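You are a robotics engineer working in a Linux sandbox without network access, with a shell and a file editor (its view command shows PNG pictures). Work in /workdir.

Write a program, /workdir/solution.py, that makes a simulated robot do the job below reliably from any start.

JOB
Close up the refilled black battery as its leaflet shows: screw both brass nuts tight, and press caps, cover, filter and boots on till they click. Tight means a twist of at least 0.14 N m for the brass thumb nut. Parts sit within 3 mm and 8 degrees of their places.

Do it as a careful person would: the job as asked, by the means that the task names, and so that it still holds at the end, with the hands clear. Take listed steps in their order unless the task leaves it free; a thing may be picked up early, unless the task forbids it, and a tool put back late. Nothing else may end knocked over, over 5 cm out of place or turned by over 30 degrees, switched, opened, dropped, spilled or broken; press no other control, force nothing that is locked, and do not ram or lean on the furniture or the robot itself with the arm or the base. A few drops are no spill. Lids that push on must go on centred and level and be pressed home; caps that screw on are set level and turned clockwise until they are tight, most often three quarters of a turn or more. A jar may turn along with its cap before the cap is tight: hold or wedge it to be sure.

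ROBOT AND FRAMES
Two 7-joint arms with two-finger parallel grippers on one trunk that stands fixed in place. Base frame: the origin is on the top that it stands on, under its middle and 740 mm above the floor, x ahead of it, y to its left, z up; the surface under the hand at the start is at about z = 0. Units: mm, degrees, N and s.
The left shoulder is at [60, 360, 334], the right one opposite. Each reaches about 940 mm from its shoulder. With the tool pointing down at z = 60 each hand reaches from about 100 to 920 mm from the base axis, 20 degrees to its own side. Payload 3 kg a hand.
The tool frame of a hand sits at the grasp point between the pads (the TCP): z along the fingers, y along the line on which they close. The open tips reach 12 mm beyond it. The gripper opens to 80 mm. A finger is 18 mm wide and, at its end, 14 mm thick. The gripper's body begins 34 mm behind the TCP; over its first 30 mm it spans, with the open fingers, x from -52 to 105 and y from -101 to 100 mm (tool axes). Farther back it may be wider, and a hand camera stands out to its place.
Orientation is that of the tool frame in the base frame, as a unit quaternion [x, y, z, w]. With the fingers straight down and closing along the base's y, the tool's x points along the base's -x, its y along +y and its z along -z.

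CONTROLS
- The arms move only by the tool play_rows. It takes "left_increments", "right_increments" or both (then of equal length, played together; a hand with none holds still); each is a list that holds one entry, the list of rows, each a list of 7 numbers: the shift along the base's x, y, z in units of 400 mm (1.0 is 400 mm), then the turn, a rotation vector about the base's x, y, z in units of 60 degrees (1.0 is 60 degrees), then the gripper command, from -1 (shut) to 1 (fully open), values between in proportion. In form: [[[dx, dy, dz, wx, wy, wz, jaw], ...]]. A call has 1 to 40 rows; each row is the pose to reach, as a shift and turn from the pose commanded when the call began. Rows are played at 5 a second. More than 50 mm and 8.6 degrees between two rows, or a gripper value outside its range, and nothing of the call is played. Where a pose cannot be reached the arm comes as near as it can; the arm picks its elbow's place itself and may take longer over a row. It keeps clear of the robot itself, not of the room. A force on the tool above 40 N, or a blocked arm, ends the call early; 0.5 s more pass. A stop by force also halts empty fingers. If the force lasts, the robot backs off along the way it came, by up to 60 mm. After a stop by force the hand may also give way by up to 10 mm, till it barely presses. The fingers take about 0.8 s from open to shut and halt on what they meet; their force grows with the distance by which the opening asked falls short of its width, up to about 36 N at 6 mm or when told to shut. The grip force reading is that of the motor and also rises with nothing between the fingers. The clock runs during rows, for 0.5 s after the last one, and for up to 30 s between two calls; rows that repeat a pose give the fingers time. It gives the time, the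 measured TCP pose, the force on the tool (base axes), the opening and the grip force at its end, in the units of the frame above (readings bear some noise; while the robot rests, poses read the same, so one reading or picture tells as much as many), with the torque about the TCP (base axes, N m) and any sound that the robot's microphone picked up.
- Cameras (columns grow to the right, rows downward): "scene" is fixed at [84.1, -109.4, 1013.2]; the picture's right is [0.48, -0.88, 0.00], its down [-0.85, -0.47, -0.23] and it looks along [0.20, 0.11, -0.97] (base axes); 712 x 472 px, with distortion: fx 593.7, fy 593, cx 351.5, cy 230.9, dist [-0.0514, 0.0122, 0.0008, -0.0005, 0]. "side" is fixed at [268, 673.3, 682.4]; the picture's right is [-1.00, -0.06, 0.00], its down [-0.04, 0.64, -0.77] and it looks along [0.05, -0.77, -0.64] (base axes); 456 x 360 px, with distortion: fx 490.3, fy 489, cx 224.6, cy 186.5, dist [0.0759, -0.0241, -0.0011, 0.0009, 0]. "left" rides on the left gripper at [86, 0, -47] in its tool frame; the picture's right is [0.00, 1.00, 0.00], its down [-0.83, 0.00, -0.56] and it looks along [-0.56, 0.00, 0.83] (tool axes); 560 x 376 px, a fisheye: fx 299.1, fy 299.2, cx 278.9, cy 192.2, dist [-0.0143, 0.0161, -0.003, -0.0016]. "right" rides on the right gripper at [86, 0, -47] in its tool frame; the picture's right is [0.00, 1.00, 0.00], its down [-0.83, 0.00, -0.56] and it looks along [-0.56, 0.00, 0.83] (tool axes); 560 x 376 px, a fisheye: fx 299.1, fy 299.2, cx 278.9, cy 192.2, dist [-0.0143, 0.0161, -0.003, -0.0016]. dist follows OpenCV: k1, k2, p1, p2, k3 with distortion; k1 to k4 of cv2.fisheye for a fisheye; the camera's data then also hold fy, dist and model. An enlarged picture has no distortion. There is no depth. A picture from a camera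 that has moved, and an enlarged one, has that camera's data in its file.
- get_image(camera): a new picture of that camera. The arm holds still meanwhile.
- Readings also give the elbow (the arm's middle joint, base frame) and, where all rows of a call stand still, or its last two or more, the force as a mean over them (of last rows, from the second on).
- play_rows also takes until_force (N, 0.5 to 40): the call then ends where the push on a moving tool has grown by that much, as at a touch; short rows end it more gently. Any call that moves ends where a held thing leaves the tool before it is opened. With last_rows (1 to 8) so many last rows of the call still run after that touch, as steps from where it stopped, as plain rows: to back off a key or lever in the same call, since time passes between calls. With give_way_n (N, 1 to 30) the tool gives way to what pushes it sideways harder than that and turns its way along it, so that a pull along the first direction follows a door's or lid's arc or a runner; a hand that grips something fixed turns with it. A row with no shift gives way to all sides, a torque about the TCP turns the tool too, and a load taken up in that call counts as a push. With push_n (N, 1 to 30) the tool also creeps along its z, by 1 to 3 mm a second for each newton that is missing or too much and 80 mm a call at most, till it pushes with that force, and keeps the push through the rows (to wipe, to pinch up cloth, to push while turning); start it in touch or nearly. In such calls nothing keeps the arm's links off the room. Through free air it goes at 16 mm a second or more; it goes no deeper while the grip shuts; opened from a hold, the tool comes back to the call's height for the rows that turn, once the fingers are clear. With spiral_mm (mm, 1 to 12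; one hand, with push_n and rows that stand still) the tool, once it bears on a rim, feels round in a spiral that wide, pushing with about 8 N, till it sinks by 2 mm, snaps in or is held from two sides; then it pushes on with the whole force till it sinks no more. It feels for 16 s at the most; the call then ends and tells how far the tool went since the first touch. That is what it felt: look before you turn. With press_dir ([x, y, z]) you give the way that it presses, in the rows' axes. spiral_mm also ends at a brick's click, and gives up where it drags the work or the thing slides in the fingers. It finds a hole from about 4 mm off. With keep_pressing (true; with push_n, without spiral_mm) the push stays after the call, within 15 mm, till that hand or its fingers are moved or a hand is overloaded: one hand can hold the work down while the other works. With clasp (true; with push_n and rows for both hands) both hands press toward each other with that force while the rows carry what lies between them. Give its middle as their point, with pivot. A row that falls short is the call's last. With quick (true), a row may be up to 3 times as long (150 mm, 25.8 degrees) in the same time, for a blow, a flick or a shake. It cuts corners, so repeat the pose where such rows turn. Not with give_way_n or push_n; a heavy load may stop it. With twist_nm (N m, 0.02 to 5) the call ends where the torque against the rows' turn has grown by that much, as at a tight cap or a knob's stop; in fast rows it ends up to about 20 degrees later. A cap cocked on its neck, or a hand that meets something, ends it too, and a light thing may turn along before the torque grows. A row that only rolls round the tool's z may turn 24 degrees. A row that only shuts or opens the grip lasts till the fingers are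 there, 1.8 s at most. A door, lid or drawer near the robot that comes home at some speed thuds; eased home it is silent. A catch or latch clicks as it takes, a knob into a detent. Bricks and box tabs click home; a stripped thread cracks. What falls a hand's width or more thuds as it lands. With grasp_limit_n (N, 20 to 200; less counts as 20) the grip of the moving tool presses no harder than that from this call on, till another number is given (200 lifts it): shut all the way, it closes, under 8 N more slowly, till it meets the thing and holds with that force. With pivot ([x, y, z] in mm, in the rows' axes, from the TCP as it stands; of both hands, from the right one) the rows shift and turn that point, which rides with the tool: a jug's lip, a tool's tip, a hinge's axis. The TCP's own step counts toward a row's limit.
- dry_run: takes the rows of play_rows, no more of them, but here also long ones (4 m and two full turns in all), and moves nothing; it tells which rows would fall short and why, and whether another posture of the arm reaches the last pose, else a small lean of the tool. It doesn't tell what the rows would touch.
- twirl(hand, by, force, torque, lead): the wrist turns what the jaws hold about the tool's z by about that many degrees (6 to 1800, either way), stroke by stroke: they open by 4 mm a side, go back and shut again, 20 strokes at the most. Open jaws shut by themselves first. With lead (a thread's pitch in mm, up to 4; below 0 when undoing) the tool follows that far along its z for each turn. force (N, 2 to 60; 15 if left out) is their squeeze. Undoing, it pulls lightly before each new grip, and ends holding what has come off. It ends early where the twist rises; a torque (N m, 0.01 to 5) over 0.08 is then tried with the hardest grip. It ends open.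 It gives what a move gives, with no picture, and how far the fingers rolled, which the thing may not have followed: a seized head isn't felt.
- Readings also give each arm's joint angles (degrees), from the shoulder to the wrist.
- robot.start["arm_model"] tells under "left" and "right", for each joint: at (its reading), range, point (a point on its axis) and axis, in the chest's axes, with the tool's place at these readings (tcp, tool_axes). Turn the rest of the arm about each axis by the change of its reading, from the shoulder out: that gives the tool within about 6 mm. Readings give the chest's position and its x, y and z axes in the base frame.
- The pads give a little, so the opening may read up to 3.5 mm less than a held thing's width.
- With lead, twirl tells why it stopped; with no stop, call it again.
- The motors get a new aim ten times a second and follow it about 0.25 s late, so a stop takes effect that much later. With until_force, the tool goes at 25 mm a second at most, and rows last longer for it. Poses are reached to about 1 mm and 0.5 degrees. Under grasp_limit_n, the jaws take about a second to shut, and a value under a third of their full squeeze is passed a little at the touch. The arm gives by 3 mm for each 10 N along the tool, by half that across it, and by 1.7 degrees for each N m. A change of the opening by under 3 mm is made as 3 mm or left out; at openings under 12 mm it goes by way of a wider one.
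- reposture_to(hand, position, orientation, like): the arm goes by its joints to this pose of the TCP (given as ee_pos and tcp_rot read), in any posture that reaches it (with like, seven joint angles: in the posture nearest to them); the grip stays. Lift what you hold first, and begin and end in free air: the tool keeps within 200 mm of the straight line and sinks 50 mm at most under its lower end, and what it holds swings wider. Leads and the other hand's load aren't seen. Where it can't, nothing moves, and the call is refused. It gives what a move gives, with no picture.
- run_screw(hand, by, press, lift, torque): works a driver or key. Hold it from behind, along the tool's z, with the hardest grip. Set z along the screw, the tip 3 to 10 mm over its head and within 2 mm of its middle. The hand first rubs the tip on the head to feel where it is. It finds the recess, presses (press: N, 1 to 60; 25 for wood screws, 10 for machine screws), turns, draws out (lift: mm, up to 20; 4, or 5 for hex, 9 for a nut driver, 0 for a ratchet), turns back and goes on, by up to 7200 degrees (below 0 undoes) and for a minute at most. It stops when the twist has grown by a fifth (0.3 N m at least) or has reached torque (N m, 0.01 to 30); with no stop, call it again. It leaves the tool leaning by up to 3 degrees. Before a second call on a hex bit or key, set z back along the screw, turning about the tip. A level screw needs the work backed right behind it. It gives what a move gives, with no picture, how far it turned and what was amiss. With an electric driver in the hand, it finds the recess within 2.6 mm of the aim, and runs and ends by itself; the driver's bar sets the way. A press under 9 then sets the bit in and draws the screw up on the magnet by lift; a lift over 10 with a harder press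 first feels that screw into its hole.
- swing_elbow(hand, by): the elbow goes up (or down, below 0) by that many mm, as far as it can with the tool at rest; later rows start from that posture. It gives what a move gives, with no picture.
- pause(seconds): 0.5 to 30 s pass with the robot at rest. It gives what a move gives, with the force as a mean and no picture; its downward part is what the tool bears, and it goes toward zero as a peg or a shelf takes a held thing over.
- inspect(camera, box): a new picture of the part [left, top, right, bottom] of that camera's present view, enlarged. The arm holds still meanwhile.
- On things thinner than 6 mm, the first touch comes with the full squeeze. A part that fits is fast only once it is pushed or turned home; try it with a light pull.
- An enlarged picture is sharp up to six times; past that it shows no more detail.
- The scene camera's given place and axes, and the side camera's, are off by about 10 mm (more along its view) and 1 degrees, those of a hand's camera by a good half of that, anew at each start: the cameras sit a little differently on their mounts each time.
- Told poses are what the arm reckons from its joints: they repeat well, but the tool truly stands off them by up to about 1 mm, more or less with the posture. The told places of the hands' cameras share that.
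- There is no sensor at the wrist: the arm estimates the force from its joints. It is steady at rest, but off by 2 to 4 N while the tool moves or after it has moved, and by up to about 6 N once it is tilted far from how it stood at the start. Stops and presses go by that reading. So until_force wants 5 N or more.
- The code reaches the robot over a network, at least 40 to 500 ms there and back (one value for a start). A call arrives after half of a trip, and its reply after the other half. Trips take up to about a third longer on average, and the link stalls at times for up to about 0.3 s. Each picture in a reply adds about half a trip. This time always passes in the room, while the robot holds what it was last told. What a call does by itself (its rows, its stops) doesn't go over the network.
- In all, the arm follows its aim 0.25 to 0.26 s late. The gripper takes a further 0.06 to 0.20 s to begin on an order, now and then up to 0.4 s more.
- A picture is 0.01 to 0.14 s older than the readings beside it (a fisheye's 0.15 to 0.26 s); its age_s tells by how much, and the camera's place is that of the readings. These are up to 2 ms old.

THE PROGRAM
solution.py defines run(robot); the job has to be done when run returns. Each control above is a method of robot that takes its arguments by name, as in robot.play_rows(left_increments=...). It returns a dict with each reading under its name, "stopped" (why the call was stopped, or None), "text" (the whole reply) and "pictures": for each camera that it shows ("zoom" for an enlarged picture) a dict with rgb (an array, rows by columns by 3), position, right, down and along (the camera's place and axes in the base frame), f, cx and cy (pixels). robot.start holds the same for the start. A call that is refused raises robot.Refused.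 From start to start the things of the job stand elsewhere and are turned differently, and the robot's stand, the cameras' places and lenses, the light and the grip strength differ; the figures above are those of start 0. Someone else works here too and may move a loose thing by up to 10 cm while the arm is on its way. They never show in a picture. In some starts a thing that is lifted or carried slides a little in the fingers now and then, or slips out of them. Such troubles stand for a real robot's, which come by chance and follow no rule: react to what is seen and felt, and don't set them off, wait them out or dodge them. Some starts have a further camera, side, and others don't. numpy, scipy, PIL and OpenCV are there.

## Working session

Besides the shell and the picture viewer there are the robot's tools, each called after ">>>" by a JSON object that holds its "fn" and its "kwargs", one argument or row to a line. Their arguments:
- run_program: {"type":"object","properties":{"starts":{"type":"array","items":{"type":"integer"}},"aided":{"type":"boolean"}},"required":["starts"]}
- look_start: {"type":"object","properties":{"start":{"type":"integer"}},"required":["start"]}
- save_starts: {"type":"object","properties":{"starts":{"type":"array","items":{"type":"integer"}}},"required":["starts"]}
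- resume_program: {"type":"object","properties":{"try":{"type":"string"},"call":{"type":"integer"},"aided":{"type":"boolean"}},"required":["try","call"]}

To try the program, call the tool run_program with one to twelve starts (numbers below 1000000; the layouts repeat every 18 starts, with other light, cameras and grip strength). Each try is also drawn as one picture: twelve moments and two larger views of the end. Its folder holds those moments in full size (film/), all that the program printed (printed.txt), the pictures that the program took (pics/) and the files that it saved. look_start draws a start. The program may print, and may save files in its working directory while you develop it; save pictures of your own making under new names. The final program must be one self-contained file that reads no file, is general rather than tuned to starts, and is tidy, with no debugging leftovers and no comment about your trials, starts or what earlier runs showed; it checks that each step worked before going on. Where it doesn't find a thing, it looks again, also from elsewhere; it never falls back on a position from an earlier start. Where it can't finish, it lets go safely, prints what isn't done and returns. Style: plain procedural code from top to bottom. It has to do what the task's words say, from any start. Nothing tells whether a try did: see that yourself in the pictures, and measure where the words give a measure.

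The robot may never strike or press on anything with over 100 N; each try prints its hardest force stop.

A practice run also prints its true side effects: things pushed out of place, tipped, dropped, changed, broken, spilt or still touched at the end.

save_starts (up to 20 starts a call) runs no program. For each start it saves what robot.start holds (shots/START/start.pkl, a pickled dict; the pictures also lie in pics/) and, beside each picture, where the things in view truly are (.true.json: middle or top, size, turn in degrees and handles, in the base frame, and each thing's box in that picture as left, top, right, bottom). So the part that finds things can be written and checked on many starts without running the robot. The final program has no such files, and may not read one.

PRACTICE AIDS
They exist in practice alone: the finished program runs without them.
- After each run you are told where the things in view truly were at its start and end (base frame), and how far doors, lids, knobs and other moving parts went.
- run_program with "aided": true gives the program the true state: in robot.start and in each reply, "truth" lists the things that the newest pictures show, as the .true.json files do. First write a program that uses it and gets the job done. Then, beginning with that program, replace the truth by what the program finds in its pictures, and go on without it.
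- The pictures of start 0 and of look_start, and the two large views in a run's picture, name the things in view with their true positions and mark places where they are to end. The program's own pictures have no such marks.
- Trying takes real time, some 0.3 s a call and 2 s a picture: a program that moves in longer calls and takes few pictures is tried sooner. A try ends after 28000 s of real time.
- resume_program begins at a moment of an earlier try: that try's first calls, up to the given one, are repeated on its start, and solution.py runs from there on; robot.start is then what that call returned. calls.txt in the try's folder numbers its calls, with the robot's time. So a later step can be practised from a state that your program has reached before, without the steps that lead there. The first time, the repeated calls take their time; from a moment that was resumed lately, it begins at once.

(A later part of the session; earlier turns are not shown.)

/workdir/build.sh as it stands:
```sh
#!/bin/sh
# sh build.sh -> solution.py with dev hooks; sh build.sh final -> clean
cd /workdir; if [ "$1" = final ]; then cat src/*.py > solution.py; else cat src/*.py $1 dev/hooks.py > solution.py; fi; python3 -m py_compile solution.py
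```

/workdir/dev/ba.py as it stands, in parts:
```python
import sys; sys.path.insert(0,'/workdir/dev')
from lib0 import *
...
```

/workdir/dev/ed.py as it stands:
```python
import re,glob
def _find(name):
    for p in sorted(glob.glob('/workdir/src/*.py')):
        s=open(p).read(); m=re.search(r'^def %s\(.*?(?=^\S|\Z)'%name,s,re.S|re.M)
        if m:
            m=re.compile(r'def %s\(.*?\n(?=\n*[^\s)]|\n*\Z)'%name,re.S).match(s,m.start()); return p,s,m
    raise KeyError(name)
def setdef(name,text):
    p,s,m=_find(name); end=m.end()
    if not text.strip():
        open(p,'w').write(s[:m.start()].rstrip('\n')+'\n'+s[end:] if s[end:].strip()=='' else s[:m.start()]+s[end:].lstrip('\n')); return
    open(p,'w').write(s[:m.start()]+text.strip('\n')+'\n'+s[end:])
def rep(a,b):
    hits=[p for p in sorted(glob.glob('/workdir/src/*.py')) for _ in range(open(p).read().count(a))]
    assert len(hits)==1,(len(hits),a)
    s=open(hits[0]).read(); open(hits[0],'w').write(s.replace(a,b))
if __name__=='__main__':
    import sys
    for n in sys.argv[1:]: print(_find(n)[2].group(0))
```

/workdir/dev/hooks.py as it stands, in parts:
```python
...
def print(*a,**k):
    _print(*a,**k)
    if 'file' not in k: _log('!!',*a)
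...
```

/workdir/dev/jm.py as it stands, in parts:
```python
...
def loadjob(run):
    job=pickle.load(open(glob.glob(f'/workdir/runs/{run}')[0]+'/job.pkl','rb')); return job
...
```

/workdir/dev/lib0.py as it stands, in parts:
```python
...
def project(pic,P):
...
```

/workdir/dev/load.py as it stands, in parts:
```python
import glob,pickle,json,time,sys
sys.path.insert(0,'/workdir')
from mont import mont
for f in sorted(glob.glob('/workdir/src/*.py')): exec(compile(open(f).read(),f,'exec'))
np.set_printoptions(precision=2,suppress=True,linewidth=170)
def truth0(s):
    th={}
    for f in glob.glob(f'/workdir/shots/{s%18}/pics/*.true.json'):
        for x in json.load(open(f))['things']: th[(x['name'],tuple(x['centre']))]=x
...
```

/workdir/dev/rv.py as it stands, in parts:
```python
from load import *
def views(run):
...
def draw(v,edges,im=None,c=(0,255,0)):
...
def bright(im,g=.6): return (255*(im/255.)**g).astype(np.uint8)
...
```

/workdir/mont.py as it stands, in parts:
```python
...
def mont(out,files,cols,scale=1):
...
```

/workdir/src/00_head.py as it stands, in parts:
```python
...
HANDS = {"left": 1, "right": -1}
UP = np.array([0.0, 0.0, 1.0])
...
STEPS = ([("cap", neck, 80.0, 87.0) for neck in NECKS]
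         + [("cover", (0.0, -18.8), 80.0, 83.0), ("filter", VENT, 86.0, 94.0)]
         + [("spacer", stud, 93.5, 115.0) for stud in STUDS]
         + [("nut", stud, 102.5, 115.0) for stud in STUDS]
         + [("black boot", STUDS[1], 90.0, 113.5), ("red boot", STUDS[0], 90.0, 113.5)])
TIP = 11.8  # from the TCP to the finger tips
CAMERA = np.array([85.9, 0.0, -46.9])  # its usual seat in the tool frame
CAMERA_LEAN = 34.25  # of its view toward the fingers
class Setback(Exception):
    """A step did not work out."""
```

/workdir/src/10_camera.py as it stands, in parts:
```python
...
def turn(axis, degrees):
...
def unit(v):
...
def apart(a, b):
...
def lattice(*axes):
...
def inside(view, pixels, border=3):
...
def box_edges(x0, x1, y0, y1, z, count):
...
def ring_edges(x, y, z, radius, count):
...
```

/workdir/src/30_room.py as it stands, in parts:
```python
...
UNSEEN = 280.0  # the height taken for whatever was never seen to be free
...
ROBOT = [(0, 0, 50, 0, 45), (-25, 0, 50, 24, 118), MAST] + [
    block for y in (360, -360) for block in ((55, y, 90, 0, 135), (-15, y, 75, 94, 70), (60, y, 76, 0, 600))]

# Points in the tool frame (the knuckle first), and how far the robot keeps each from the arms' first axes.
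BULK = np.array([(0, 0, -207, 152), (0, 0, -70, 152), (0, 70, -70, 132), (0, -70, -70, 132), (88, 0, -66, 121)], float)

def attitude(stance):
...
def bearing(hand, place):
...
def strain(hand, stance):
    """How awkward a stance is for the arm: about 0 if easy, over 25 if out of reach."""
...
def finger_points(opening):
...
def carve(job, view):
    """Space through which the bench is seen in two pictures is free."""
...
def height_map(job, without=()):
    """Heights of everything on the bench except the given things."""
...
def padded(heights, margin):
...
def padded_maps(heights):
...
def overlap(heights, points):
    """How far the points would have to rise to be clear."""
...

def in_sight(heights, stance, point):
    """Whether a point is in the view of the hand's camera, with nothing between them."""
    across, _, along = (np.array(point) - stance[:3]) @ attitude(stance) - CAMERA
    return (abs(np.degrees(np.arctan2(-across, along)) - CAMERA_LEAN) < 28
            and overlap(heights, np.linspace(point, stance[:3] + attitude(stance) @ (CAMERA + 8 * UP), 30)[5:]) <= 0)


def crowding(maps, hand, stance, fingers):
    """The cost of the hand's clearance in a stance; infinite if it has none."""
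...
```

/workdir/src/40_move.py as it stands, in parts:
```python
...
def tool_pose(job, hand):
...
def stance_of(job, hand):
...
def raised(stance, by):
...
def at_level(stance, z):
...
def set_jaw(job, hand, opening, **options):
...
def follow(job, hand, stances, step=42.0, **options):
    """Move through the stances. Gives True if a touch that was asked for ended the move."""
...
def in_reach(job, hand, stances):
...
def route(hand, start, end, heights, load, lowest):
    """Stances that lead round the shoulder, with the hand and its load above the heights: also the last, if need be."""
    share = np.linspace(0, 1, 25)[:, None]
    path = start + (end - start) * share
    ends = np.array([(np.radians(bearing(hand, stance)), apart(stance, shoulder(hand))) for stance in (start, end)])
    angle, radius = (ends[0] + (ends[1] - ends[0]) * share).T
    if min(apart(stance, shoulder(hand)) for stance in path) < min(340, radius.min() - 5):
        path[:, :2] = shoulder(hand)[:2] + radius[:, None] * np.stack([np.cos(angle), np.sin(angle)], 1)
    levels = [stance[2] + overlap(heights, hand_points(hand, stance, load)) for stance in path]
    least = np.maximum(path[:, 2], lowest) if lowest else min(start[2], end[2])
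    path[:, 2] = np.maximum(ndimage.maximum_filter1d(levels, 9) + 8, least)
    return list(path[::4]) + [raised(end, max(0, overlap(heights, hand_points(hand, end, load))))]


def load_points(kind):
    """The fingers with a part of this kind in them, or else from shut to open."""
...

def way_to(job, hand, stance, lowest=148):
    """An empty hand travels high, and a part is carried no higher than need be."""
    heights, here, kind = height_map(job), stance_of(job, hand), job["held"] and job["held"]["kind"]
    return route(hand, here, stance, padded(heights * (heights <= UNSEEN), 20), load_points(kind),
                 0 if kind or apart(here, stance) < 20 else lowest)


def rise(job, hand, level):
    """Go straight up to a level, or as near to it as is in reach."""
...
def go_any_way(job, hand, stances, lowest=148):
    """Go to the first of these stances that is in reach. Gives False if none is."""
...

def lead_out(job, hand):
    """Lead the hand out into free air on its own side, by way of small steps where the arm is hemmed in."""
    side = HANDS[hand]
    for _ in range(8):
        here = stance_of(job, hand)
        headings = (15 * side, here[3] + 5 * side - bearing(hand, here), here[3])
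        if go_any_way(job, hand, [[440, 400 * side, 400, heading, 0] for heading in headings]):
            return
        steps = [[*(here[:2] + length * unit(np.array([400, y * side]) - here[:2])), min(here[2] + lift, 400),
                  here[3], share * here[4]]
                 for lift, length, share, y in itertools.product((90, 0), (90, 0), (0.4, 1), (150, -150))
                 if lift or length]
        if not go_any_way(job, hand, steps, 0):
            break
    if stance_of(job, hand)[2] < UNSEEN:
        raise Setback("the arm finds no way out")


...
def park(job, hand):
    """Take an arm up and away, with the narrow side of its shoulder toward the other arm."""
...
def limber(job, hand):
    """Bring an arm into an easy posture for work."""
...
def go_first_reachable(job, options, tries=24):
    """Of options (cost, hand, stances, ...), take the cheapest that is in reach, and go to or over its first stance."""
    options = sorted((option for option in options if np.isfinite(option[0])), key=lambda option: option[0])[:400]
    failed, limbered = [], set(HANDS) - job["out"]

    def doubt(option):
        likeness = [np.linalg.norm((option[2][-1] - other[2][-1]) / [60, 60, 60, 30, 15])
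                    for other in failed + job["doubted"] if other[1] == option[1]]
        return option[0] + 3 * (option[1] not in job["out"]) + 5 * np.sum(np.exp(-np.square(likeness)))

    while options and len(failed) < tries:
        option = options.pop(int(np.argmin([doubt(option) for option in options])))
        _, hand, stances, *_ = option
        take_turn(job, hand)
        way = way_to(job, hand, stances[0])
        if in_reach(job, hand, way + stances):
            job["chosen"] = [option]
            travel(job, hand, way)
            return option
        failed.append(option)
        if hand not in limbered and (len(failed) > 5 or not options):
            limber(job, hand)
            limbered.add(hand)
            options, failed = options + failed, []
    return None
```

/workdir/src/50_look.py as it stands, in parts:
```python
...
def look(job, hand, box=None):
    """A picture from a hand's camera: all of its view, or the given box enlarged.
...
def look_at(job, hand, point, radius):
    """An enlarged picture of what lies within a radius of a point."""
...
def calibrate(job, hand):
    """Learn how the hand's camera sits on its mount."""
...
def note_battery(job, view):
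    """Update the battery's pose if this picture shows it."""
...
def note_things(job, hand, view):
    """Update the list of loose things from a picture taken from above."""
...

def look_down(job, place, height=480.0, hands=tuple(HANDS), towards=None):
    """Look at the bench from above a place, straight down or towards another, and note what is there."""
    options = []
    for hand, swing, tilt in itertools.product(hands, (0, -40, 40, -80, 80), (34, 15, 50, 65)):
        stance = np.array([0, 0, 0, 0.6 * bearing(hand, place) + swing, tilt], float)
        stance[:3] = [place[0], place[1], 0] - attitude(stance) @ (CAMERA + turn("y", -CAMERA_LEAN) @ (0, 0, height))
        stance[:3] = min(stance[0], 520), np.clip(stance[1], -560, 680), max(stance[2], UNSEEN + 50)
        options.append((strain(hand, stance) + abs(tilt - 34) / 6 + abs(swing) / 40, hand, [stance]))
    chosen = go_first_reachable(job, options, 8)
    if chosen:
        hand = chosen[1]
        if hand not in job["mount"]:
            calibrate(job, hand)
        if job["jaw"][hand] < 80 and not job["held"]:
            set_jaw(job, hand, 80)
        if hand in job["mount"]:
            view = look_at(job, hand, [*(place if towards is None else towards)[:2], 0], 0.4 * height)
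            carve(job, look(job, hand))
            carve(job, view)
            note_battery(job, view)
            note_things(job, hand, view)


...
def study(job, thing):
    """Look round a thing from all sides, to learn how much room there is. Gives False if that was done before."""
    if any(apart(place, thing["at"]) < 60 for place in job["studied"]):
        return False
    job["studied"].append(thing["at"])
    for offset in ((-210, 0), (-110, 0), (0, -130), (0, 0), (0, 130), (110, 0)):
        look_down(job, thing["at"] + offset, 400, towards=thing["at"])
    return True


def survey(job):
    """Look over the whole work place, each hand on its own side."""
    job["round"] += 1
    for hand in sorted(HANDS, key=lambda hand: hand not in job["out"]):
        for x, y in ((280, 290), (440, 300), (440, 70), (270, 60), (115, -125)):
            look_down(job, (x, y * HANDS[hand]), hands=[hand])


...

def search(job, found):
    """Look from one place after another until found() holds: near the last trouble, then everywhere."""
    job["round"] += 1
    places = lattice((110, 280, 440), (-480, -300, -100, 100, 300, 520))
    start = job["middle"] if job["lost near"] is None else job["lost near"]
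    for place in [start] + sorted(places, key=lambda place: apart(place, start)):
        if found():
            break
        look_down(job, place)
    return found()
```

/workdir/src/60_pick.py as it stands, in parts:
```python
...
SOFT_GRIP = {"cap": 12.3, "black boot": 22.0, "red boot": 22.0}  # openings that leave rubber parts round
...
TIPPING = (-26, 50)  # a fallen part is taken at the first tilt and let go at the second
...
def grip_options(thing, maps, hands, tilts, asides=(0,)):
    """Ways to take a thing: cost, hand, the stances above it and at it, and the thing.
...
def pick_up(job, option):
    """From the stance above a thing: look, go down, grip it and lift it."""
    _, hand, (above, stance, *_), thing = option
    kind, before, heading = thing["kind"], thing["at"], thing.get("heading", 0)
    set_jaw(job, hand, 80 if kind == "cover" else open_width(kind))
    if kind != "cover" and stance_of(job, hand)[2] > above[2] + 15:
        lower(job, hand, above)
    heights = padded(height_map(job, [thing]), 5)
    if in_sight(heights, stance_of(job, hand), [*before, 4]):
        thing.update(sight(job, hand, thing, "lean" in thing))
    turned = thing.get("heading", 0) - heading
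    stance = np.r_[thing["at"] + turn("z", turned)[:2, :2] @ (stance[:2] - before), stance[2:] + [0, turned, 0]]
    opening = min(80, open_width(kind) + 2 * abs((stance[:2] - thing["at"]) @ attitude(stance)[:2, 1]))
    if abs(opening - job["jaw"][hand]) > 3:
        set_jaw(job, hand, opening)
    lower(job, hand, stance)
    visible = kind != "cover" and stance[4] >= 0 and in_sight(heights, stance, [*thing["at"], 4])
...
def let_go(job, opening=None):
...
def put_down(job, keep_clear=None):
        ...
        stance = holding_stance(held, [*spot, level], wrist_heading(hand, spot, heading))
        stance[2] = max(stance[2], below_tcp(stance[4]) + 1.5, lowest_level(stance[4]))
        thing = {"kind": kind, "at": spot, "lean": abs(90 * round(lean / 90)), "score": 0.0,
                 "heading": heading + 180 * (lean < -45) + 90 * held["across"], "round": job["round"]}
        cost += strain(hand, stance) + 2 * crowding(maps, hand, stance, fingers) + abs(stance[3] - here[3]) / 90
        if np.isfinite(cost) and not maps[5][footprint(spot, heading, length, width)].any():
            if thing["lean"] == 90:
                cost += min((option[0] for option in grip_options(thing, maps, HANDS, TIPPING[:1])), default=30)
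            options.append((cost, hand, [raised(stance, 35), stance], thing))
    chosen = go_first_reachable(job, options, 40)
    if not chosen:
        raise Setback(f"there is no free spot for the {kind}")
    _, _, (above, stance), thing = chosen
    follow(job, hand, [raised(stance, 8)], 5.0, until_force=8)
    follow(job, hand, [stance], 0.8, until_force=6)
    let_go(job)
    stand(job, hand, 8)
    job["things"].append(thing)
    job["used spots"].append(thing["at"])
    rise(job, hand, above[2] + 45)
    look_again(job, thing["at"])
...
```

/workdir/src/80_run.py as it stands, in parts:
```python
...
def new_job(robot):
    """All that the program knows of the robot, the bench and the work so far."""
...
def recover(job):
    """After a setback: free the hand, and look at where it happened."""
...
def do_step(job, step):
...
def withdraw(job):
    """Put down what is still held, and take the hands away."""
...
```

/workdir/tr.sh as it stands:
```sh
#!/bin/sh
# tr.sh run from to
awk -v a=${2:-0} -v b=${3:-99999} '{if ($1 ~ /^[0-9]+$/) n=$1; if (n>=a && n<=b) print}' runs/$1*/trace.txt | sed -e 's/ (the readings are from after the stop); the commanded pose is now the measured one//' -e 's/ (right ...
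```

View /workdir/pics/m.png

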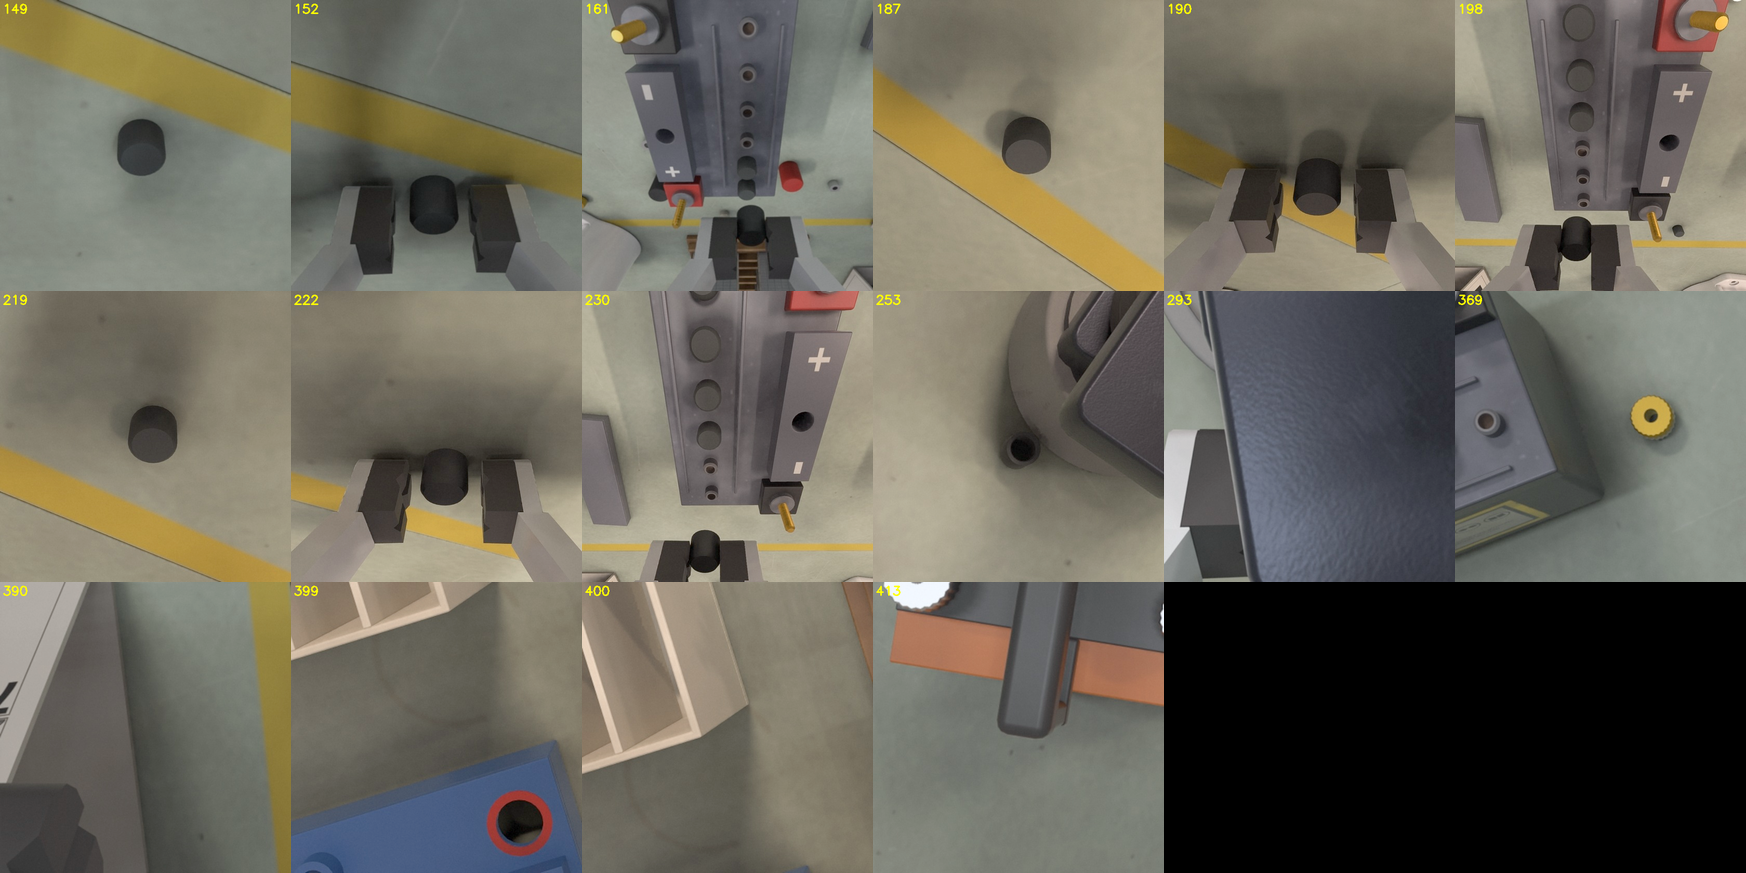

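```bash
cd /workdir && cat > dev/v5.py <<'E'
from rv import *
V=views('037_start106')
ims=[]
for v in V:
    if 240<=v['n']<=292 and v.get('model')!='fisheye':
        p=project(v,np.array([[20,0,60.]]))
        if inside(v,p).all():
            im=bright(v['rgb'],.6)
            for x,y,l,w,t in ROBOT[:2]:
                e=box_edges(x-l,x+l,y-w,y+w,t,20) if w else ring_edges(x,y,t,l,40)
                im=draw(v,e,im)
            ims.append(cv2.putText(im,f"{v['n']} {v['eye'].round()}",(5,25),0,.6,(255,255,0),2))
mont('/workdir/pics/m.png',ims[:6],3,1.0)
E
cd dev && python3 v5.py
```

```text
(no output)
```

View /workdir/pics/m.png

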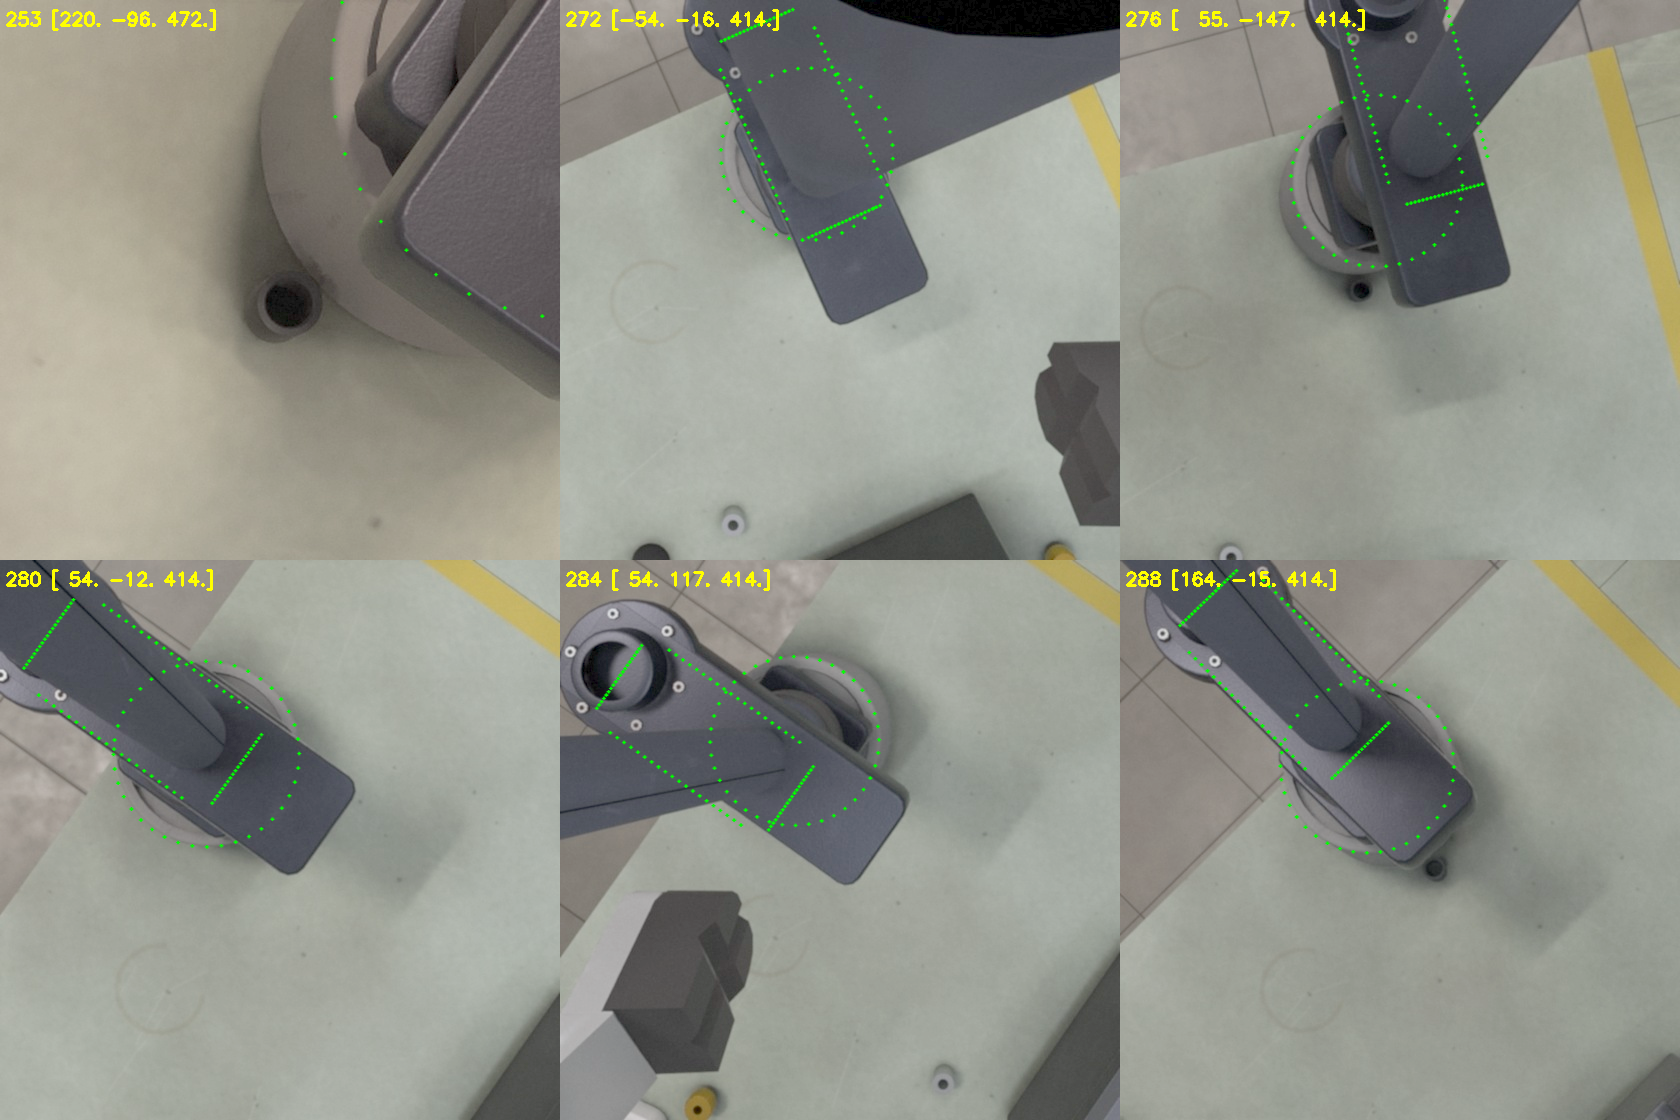

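```bash
cd /workdir && cat > dev/v5.py <<'E'
from rv import *
from jm import *
V=views('037_start106')
job=loadjob('037_start106')
print([(t['kind'],t['at'].round().tolist(),t.get('lean'),round(t['score'],2)) for t in job['things'] if apart(t['at'],(260,260))<120])
ims=[]
for v in V:
    if v['who'].startswith('examine') and v['n']>400:
        p=project(v,np.array([[264,260,7.]]))
        if inside(v,p,150).all():
            im=bright(v['rgb'],.6)
            ims.append(cv2.putText(im,f"{v['n']} {v['eye'].round()}",(5,25),0,.6,(255,255,0),2))
print(len(ims))
mont('/workdir/pics/m.png',ims[:2]+ims[-2:],4,.6)
E
cd dev && python3 v5.py; cat jm.py | head -20; cat ../runs/037_start106/printed.txt | tail -3 | cut -c1-300
```

```text
[('cap', [251.0, 278.0], 90, np.float64(0.84))]
17
from rv import *
def loadjob(run):
    job=pickle.load(open(glob.glob(f'/workdir/runs/{run}')[0]+'/job.pkl','rb')); return job
def drawmap(H,pts=None,c=None,r=200):
    im=cv2.applyColorMap(np.clip(H*.9,0,255).astype(np.uint8),cv2.COLORMAP_TURBO)[:,:,::-1].copy(); im[H==0]=255
    if pts is not None:
        for u,w in map_cells(pts).round().astype(int): im[w,u]=0
    if c is not None:
        u,w=map_cells(c).astype(int); k=r//2; im=im[max(0,w-k):w+k,max(0,u-k):u+k]
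        return cv2.resize(im[::-1,::-1],(560,560),interpolation=cv2.INTER_NEAREST)
    return im[::-1,::-1][60:-50,110:-90]
cap: the hand met something on its way down
cap: the hand met something on its way down
Not done: cap, cover, filter, spacer, spacer, nut, nut, black boot, red boot
```

View /workdir/pics/m.png

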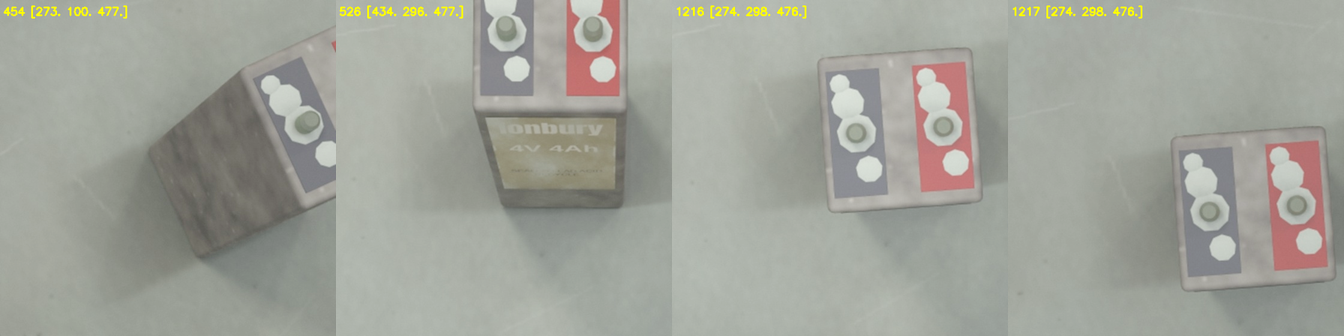

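```bash
cd /workdir && cat > dev/x11.py <<'E'


def run(robot):
    job = new_job(robot)
    hand = 'right'
    for h in HANDS: rise(job, h, 400)
    park(job, 'left'); limber(job, hand)
    set_jaw(job, hand, 0)
    follow(job, hand, [np.array([250, 0, 330, 0, 30.]), np.array([100, 0, 220, 0, 30.])])
    for x in (90, 75, 60, 45):
        follow(job, hand, [np.array([x, 0, 170, 0, 30.])])
        ok = [z for z in range(160, 79, -10) if in_reach(job, hand, [np.array([x, 0, z, 0, 30.])])]
        t = follow(job, hand, [np.array([x, 0, min(ok), 0, 30.])], 2.0, until_force=6)
        print(x, min(ok), t, stance_of(job, hand)[:3].round())
        follow(job, hand, [np.array([x, 0, 170, 0, 30.])])
E
sh build.sh dev/x11.py
```

```text
(no output)
```

>>> {"fn": "run_program", "kwargs": {
  "starts": [106],
  "aided": true
}}

```text
start 106: the program ran to its end; ended at 66 s after 65 calls; force stops 0; side effects: none; picture: runs/038_start106/film.png
truly, at the start (base frame, mm): refilled battery middle [292.0, -64.0, 58.0], turned 90.0 degrees; terminal spacer middle [431.0, -211.0, 5.0], turned -168.0 degrees; terminal spacer middle [201.0, -139.0, 5.0], turned -178.0 degrees; rubber valve cap middle [91.0, 160.0, 6.0], turned -95.0 degrees; rubber valve cap middle [237.0, 158.0, 6.0], turned 160.0 degrees; rubber valve cap middle [178.0, 141.0, 6.0], turned 96.0 degrees; rubber valve cap middle [135.0, -107.0, 6.0], turned -125.0 degrees; rubber valve cap middle [179.0, -98.0, 6.0], turned -140.0 degrees; rubber valve cap middle [386.0, 85.0, 6.0], turned 159.0 degrees; long valve cover middle [441.0, 39.0, 7.0], turned 85.0 degrees; white vent filter middle [281.0, -276.0, 9.0], turned 63.0 degrees; brass thumb nut middle [80.0, -242.0, 6.0],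 turned -173.0 degrees; brass thumb nut middle [309.0, 42.0, 6.0], turned -103.0 degrees; red terminal boot middle [367.0, -183.0, 15.0], turned 121.0 degrees; black terminal boot middle [207.0, -200.0, 15.0], turned -41.0 degrees; leaflet middle [604.0, -95.0, 133.0], turned -89.0 degrees
truly, at the end (base frame, mm): refilled battery middle [292.0, -64.0, 58.0], turned 90.0 degrees; terminal spacer middle [431.0, -211.0, 5.0], turned -168.0 degrees; terminal spacer middle [201.0, -139.0, 5.0], turned -178.0 degrees; rubber valve cap middle [91.0, 160.0, 6.0], turned -95.0 degrees; rubber valve cap middle [237.0, 158.0, 6.0], turned 160.0 degrees; rubber valve cap middle [178.0, 141.0, 6.0], turned 96.0 degrees; rubber valve cap middle [135.0, -107.0, 6.0], turned -125.0 degrees; rubber valve cap middle [179.0, -98.0, 6.0], turned -140.0 degrees; rubber valve cap middle [386.0, 85.0, 6.0], turned 159.0 degrees; long valve cover middle [441.0, 39.0, 7.0], turned 85.0 degrees; white vent filter middle [281.0, -276.0, 9.0], turned 63.0 degrees; brass thumb nut middle [80.0, -242.0, 6.0], turned -173.0 degrees; brass thumb nut middle [309.0, 42.0, 6.0], turned -103.0 degrees; red terminal boot middle [367.0, -183.0, 15.0], turned 121.0 degrees; black terminal boot middle [207.0, -200.0, 15.0], turned -41.0 degrees; corroded battery middle [268.0, 295.0, 53.0], turned -96.0 degrees
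90 80 False [90.  0. 80.]
75 80 False [74. -0. 80.]
60 90 False [60.  0. 90.]
45 160 False [ 45.   0. 160.]
```

```bash
cd /workdir && cat > /tmp/e.py <<'E'
import sys; sys.path.insert(0,'/workdir/dev')
from ed import *
rep("share = np.linspace(0, 1, 25)[:, None]","share = np.linspace(0, 1, 49)[:, None]")
setdef('way_to','''def way_to(job, hand, stance, lowest=148):
    """An empty hand travels high, and a part is carried no higher than need be."""
    heights, here, kind = height_map(job), stance_of(job, hand), job["held"] and job["held"]["kind"]
    return route(hand, here, stance, padded(heights * (heights <= UNSEEN), 14 if kind else 20), load_points(kind),
                 0 if kind or apart(here, stance) < 20 else lowest)
''')
setdef('lead_out','''def edge_away(job, hand):
    """Feel the way a little toward more room, at the same level. Gives False if there is no such way."""
    here, maps = stance_of(job, hand), padded_maps(height_map(job))
    load = load_points(job["held"]["kind"]) if job["held"] else finger_points(job["jaw"][hand])
    steps = [here + step for step in lattice((-20, 0, 20), (-20, 0, 20), [0], (-10, 0, 10), [0]) if step[:2].any()]
    costs = [strain(hand, stance) + apart(stance, (400, 0)) / 10 + crowding(maps, hand, stance, load)
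             + crowding(maps, hand, (here + stance) / 2, load) for stance in steps]
    for index in np.argsort(costs):
        if np.isfinite(costs[index]) and in_reach(job, hand, [steps[index]]):
            return not follow(job, hand, [steps[index]], 5.0, until_force=9)
    return False


def lead_out(job, hand):
    """Lead the hand out into free air on its own side, by way of small steps where the arm is hemmed in."""
    side = HANDS[hand]
    for _ in range(10):
        here = stance_of(job, hand)
        headings = (15 * side, here[3] + 5 * side - bearing(hand, here), here[3])
        if go_any_way(job, hand, [[440, 400 * side, 400, heading, 0] for heading in headings]):
            return
        steps = [[*(here[:2] + length * unit(np.array([400, y * side]) - here[:2])), min(here[2] + lift, 400),
                  here[3], share * here[4]]
                 for lift, length, share, y in itertools.product((90, 0), (90, 0), (0.4, 1), (150, -150))
                 if lift or length]
        if not (go_any_way(job, hand, steps, 0) or edge_away(job, hand)):
            break
    if stance_of(job, hand)[2] < UNSEEN:
        raise Setback("the arm finds no way out")
''')
setdef('in_sight','''def in_sight(heights, stance, point):
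    """Whether a point is in the view of the hand's camera, with nothing between them."""
    across, _, along = (np.array(point) - stance[:3]) @ attitude(stance) - CAMERA
    line = np.linspace(point, stance[:3] + attitude(stance) @ (CAMERA + 8 * UP), 30)[5:]
    return (abs(np.degrees(np.arctan2(-across, along)) - CAMERA_LEAN) < 28
            and overlap(heights, line) <= 0 and not np.all((line > LEDGE[0]) & (line < LEDGE[1]), 1).any())
''')
rep('''
# Points in the tool frame (the knuckle first)''','''LEDGE = ((0, -28, 85), (72, 28, 125))  # two corners of the trunk's overhanging plate, which can hide a part

# Points in the tool frame (the knuckle first)''')
setdef('look_down','''def look_down(job, place, height=480.0, hands=tuple(HANDS), aside=(0, 0), mapping=False):
    """Look at a place on the bench, from straight above or from aside, and note what is there."""
    options, below = [], np.add(place[:2], aside)
    for hand, swing, tilt in itertools.product(hands, (0, -40, 40, -80, 80), (34, 15, 50, 65)):
        stance = np.array([0, 0, 0, 0.6 * bearing(hand, below) + swing, tilt], float)
        stance[:3] = [*below, 0] - attitude(stance) @ (CAMERA + turn("y", -CAMERA_LEAN) @ (0, 0, height))
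        stance[:3] = min(stance[0], 520), np.clip(stance[1], -560, 680), max(stance[2], UNSEEN + 50)
        options.append((strain(hand, stance) + abs(tilt - 34) / 6 + abs(swing) / 40, hand, [stance]))
    chosen = go_first_reachable(job, options, 8)
    if chosen:
        hand = chosen[1]
        if hand not in job["mount"]:
            calibrate(job, hand)
        if job["jaw"][hand] < 80 and not job["held"]:
            set_jaw(job, hand, 80)
        if hand in job["mount"]:
            view = look_at(job, hand, [*place[:2], 0], 0.4 * height)
            if mapping:
                carve(job, look(job, hand))
                carve(job, view)
            note_battery(job, view)
            note_things(job, hand, view)
''')
rep('''    for offset in ((-210, 0), (-110, 0), (0, -130), (0, 0), (0, 130), (110, 0)):
        look_down(job, thing["at"] + offset, 400, towards=thing["at"])''','''    for aside in ((-210, 0), (-110, 0), (0, -130), (0, 0), (0, 130), (110, 0)):
        look_down(job, thing["at"], 400, aside=aside, mapping=True)''')
rep("look_down(job, (x, y * HANDS[hand]), hands=[hand])","look_down(job, (x, y * HANDS[hand]), hands=[hand], mapping=True)")
setdef('search','''def search(job, found):
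    """Look at one place after another until found() holds: near the last trouble first, from above, then from aside."""
    job["round"] += 1
    start = job["middle"] if job["lost near"] is None else job["lost near"]
    places = sorted(lattice((110, 280, 440), (-480, -300, -100, 100, 300, 520)), key=lambda place: apart(place, start))
    looks = [(start, 0)] + 3 * [(start, 150)] + [(place, aside) for aside in (0, 150) for place in places]
    for count, (place, aside) in enumerate(looks):
        if found():
            break
        look_down(job, place, aside=aside * turn("z", 120 * count + 50 * job["round"])[:2, 0])
    return found()
''')
rep('''            options.append((cost, hand, [raised(stance, 35), stance], thing))
    chosen = go_first_reachable(job, options, 40)
    if not chosen:
        raise Setback(f"there is no free spot for the {kind}")
''','''            cost += np.mean(route(hand, here, raised(stance, 35), maps[18], fingers, 0), 0)[2] / 20
            options.append((cost, hand, [raised(stance, 35), stance], thing))
    chosen = go_first_reachable(job, options, 40)
    if not chosen:
        raise Setback(f"there is no free spot for the {kind}")
''')
E
python3 /tmp/e.py; sh build.sh; cat > dev/v5.py <<'E'
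from jm import *
import time
job=loadjob('037_start114')
H=padded(height_map(job),18)
a=np.array([300,200,55,20,-26.]);b=np.array([250,100,55,90,50.])
t=time.time()
for i in range(10): route('right',a,b,H,finger_points(23),0)
print((time.time()-t)/10)
maps=padded_maps(height_map(job))
t=time.time()
for i in range(10): grip_options({'kind':'cap','at':np.array([250,100.]),'lean':90,'heading':20},maps,HANDS,TIPPING[:1])
print((time.time()-t)/10)
E
cd dev; python3 v5.py
```

```text
0.006593561172485352
0.01519606113433838
```

```bash
cd /workdir && cat > /tmp/e.py <<'E'
import sys; sys.path.insert(0,'/workdir/dev')
from ed import *
setdef('withdraw','''def withdraw(job):
    """Put down what is still held, if need be right below the hand, and take the hands away."""
    for attempt in range(3):
        try:
            if job["held"] and attempt:
                hand = job["held"]["hand"]
                follow(job, hand, [at_level(stance_of(job, hand), TIP + 2)], 3.0, until_force=8)
                let_go(job)
            elif job["held"]:
                recover(job)
            for hand in list(job["out"]):
                park(job, hand)
            return
        except (Setback, job["robot"].Refused) as setback:
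            print(f"withdrawing: {setback}")
''')
E
python3 /tmp/e.py; cat > dev/mk.sh <<'E'
#!/bin/sh
# mk.sh RUN_startS NSTEPS 'extra python' : resume template that takes over the old job
cat > /workdir/dev/x12.py <<F


def run(robot):
    import pickle
    job = new_job(robot)
    old = pickle.load(open('/workdir/runs/$1/job.pkl', 'rb'))
    for k in ('mount', 'battery', 'unseen', 'paper', 'fixed', 'explained', 'middle', 'things', 'held', 'fitted', 'round', 'seats', 'shifted'):
        job[k] = old[k]
    job['out'] = {h for h in HANDS if tool_pose(job, h)[0][2] < 690}
    for h in HANDS:
        job['jaw'][h] = min(80, job['now'][h + '_grip_width'])
    $3
    if job['held']:
        job['jaw'][job['held']['hand']] = SOFT_GRIP.get(job['held']['kind'], 0)
        recover(job)
    for step in STEPS[len(job['fitted']):][:$2]:
        if not do_step(job, step):
            break
    withdraw(job)
F
sh /workdir/build.sh dev/x12.py
E
sh dev/mk.sh 037_start115 1 pass
```

```text
(no output)
```

>>> {"fn": "resume_program", "kwargs": {
  "try": "037_start115",
  "call": 218
}}

```text
start 115: the program ran to its end; ended at 470 s after 102 calls; force stops 0; side effects: none; picture: runs/039_start115/film.png
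truly, at the start (base frame, mm): refilled battery middle [170.0, 28.0, 58.0], turned -24.0 degrees; terminal spacer middle [133.0, 134.0, 5.0], turned -17.0 degrees; terminal spacer middle [264.0, -196.0, 5.0], turned -15.0 degrees; rubber valve cap middle [397.0, -68.0, 6.0], turned -90.0 degrees; rubber valve cap middle [220.0, 271.0, 6.0], turned -47.0 degrees; rubber valve cap middle [62.0, 175.0, 6.0], turned -20.0 degrees; rubber valve cap middle [304.0, 201.0, 6.0], turned 53.0 degrees; rubber valve cap middle [327.0, 28.0, 6.0], turned 138.0 degrees; rubber valve cap middle [331.0, -23.0, 6.0], turned 64.0 degrees; long valve cover middle [407.0, 229.0, 7.0], turned -110.0 degrees; white vent filter middle [186.0, -112.0, 9.0], turned -123.0 degrees; brass thumb nut middle [470.0, -202.0, 6.0], turned -23.0 degrees; brass thumb nut middle [328.0, 159.0, 6.0], turned 34.0 degrees; red terminal boot middle [343.0, -129.0, 15.0], turned -88.0 degrees; black terminal boot middle [289.0, -141.0, 15.0], turned 150.0 degrees; leaflet middle [621.0, 46.0, 133.0], turned -89.0 degrees
truly, at the end (base frame, mm): refilled battery middle [170.0, 28.0, 58.0], turned -24.0 degrees; terminal spacer middle [133.0, 134.0, 5.0], turned -17.0 degrees; terminal spacer middle [264.0, -196.0, 5.0], turned -15.0 degrees; rubber valve cap middle [108.0, 35.0, 86.0], turned -17.0 degrees; rubber valve cap middle [215.0, -13.0, 86.0], turned 54.0 degrees; rubber valve cap middle [194.0, -4.0, 86.0], turned 45.0 degrees; rubber valve cap middle [130.0, 25.0, 86.0], turned 93.0 degrees; rubber valve cap middle [173.0, 6.0, 86.0], turned 143.0 degrees; rubber valve cap middle [151.0, 16.0, 86.0], turned 93.0 degrees; long valve cover middle [407.0, 229.0, 7.0], turned -110.0 degrees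; white vent filter middle [186.0, -112.0, 9.0], turned -123.0 degrees; brass thumb nut middle [470.0, -202.0, 6.0], turned -23.0 degrees; brass thumb nut middle [328.0, 159.0, 6.0], turned 34.0 degrees; red terminal boot middle [343.0, -129.0, 15.0], turned -88.0 degrees; black terminal boot middle [289.0, -141.0, 15.0], turned 150.0 degrees
cap: the cap slipped out of the fingers
```

```bash
cd /workdir && ./tr.sh 039 0 75 150 | grep -v -E 'dry|battery' | head -24; grep -c dry runs/039*/trace.txt
```

```text
6 319.5 recover  r [219.9,270.9,130.3] F [-0.7,-1.9,0.3] Tz -0.02 w 12.8 3.1  
29 332.2 edge_away<lead_out  r [239.3,251.1,130.2] F [0.4,-1.1,-0.5] Tz 0.14 w 12.8 2.5  
31 339.2 go_any_way<lead_out  r [439.5,-400.6,400.0] F [0.2,-2.9,-1.3] Tz -0.01 w 12.8 2.4  
32 340.2 take_posture<limber reposture_to r [439.8,-400.4,400.0] F [-0.4,-1.3,0.1] Tz -0.01 w 12.8 2.8  
34 345.2 travel<put_down  r [334.4,-113.1,122.3] F [0.7,-1.4,-2.2] Tz 0.25 w 12.8 2.3  
35 349.5 travel<put_down  r [220.4,197.7,49.5] F [1.3,-0.7,-0.4] Tz 0.2 w 12.8 3.0  
  chose (4.9,'right',[220.0,197.0,15.0,105.0,0.0],[47,36,26,118,-29,32,-11])
36 351.8 put_down<recover  r [220.2,196.7,22.5] F [-0.2,-0.8,-0.8] Tz 0.16 w 12.8 3.2  
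37 355.0 put_down<recover  r [219.9,197.1,15.0] F [0.3,-1.0,-0.1] Tz 0.24 w 12.8 2.9  
38 356.3 let_go<put_down  r [219.8,197.0,15.0] F [0.7,-0.9,-0.6] Tz 0.25 w 22.8 0.0  
39 358.6 put_down<recover  r [219.8,197.0,15.0] F [0.7,-1.1,-0.6] Tz 0.25 w 22.8 0.1  
41 360.2 put_down<recover  r [219.4,197.0,93.8] F [0.0,-1.6,-0.9] Tz 0.14 w 22.8 0.1  
43 364.2 travel<look_down  r [241.0,198.5,213.9] F [1.0,-0.3,-0.9] Tz -0.03 w 22.8 0.1  
44 367.9 travel<look_down  r [263.3,201.2,332.8] F [-1.4,-0.6,0.6] Tz 0.13 w 22.8 0.1  
  chose (1.7,'right',[263.0,200.0,333.0,4.0,34.0],[40,21,25,93,21,86,55])
45 369.6 look_down<look_again  r [263.3,201.2,332.6] F [-1.2,-0.7,0.8] Tz 0.12 w 79.8 0.0  
49 376.6 travel<fetch  r [238.5,198.6,187.7] F [-0.3,-1.2,-0.7] Tz 0.14 w 79.8 0.0  
50 380.1 travel<fetch  r [220.3,196.1,84.7] F [-0.7,-0.5,-0.7] Tz 0.14 w 79.8 0.1  
  chose (0.0,'right',[220.0,196.0,15.0,120.0,0.0],[42,33,32,119,-29,36,-27])
51 382.1 pick_up<fetch  r [220.3,196.1,84.7] F [-0.8,-0.6,-0.6] Tz 0.14 w 23.1 0.1  
  sight cap [220.1 197.5] 0.93
53 387.6 lower<pick_up  r [220.3,197.4,23.3] F [-0.3,-1.5,0.2] Tz 0.27 w 23.1 0.0  
54 389.3 lower<pick_up  r [220.0,197.4,14.7] F [1.0,-0.6,-0.2] Tz 0.15 w 23.1 0.1  
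  sight cap [220.1 197.5] 0.84
23
```

```bash
cd /workdir && cat > /tmp/e.py <<'E'
import sys; sys.path.insert(0,'/workdir/dev')
from ed import *
rep('''    failed, limbered = [], set(HANDS) - job["out"]
''','''    failed, remedies = [], {hand: [edge_away, limber] if job["held"] else [limber] for hand in job["out"]}
''')
rep('''        if hand not in limbered and (len(failed) > 5 or not options):
            limber(job, hand)
            limbered.add(hand)
''','''        if remedies.get(hand) and (len(failed) > 5 or not options):
            remedies[hand].pop(0)(job, hand)
''')
E
python3 /tmp/e.py; sh dev/mk.sh 037_start106 1 "job['things'] = [t for t in job['things'] if t['kind'] != 'cap']"
```

```text
(no output)
```

>>> {"fn": "resume_program", "kwargs": {
  "try": "037_start106",
  "call": 247
}}

```text
start 106: the program ran to its end; ended at 802 s after 597 calls; force stops 0; side effects: none; picture: runs/040_start106/film.png
truly, at the start (base frame, mm): refilled battery middle [292.0, -64.0, 58.0], turned 90.0 degrees; terminal spacer middle [431.0, -211.0, 5.0], turned -168.0 degrees; terminal spacer middle [201.0, -139.0, 5.0], turned -178.0 degrees; rubber valve cap middle [91.0, 160.0, 6.0], turned -95.0 degrees; rubber valve cap middle [237.0, 158.0, 6.0], turned 160.0 degrees; rubber valve cap middle [178.0, 141.0, 6.0], turned 96.0 degrees; rubber valve cap middle [135.0, -107.0, 6.0], turned -125.0 degrees; rubber valve cap middle [179.0, -98.0, 6.0], turned -140.0 degrees; rubber valve cap middle [386.0, 85.0, 6.0], turned 159.0 degrees; long valve cover middle [441.0, 39.0, 7.0], turned 85.0 degrees; white vent filter middle [281.0, -276.0, 9.0], turned 63.0 degrees; brass thumb nut middle [80.0, -242.0, 6.0], turned -173.0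 degrees; brass thumb nut middle [309.0, 42.0, 6.0], turned -103.0 degrees; red terminal boot middle [367.0, -183.0, 15.0], turned 121.0 degrees; black terminal boot middle [207.0, -200.0, 15.0], turned -41.0 degrees; leaflet middle [604.0, -95.0, 133.0], turned -89.0 degrees
truly, at the end (base frame, mm): refilled battery middle [291.0, -22.0, 58.0], turned 90.0 degrees; terminal spacer middle [431.0, -211.0, 5.0], turned -168.0 degrees; terminal spacer middle [201.0, -139.0, 5.0], turned -178.0 degrees; rubber valve cap middle [310.0, -10.0, 86.0], turned -136.0 degrees; rubber valve cap middle [310.0, -34.0, 86.0], turned 140.0 degrees; rubber valve cap middle [310.0, 13.0, 86.0], turned 58.0 degrees; rubber valve cap middle [310.0, -81.0, 86.0], turned -78.0 degrees; rubber valve cap middle [59.0, 0.0, 6.0], turned -81.0 degrees; rubber valve cap middle [310.0, -57.0, 86.0], turned -122.0 degrees; long valve cover middle [441.0, 39.0, 7.0], turned 85.0 degrees; white vent filter middle [281.0, -276.0, 9.0], turned 63.0 degrees; brass thumb nut middle [80.0, -242.0, 6.0], turned -173.0 degrees; brass thumb nut middle [325.0, 139.0, 6.0], turned -94.0 degrees; red terminal boot middle [367.0, -183.0, 15.0], turned 121.0 degrees; black terminal boot middle [207.0, -200.0, 15.0], turned -41.0 degrees; corroded battery middle [268.0, 295.0, 53.0], turned -96.0 degrees
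cap: the arm fell short of its aim
cap: the arm fell short of its aim
cap: the arm fell short of its aim
cap: the arm fell short of its aim
cap: the arm finds no way out
cap: the arm finds no way out
cap: the arm finds no way out
cap: the arm finds no way out
cap: the arm finds no way out
cap: the arm finds no way out
cap: the arm finds no way out
cap: the arm finds no way out
cap: the arm finds no way out
cap: the arm finds no way out
withdrawing: the arm finds no way out
withdrawing: the arm finds no way out
withdrawing: the arm finds no way out
```

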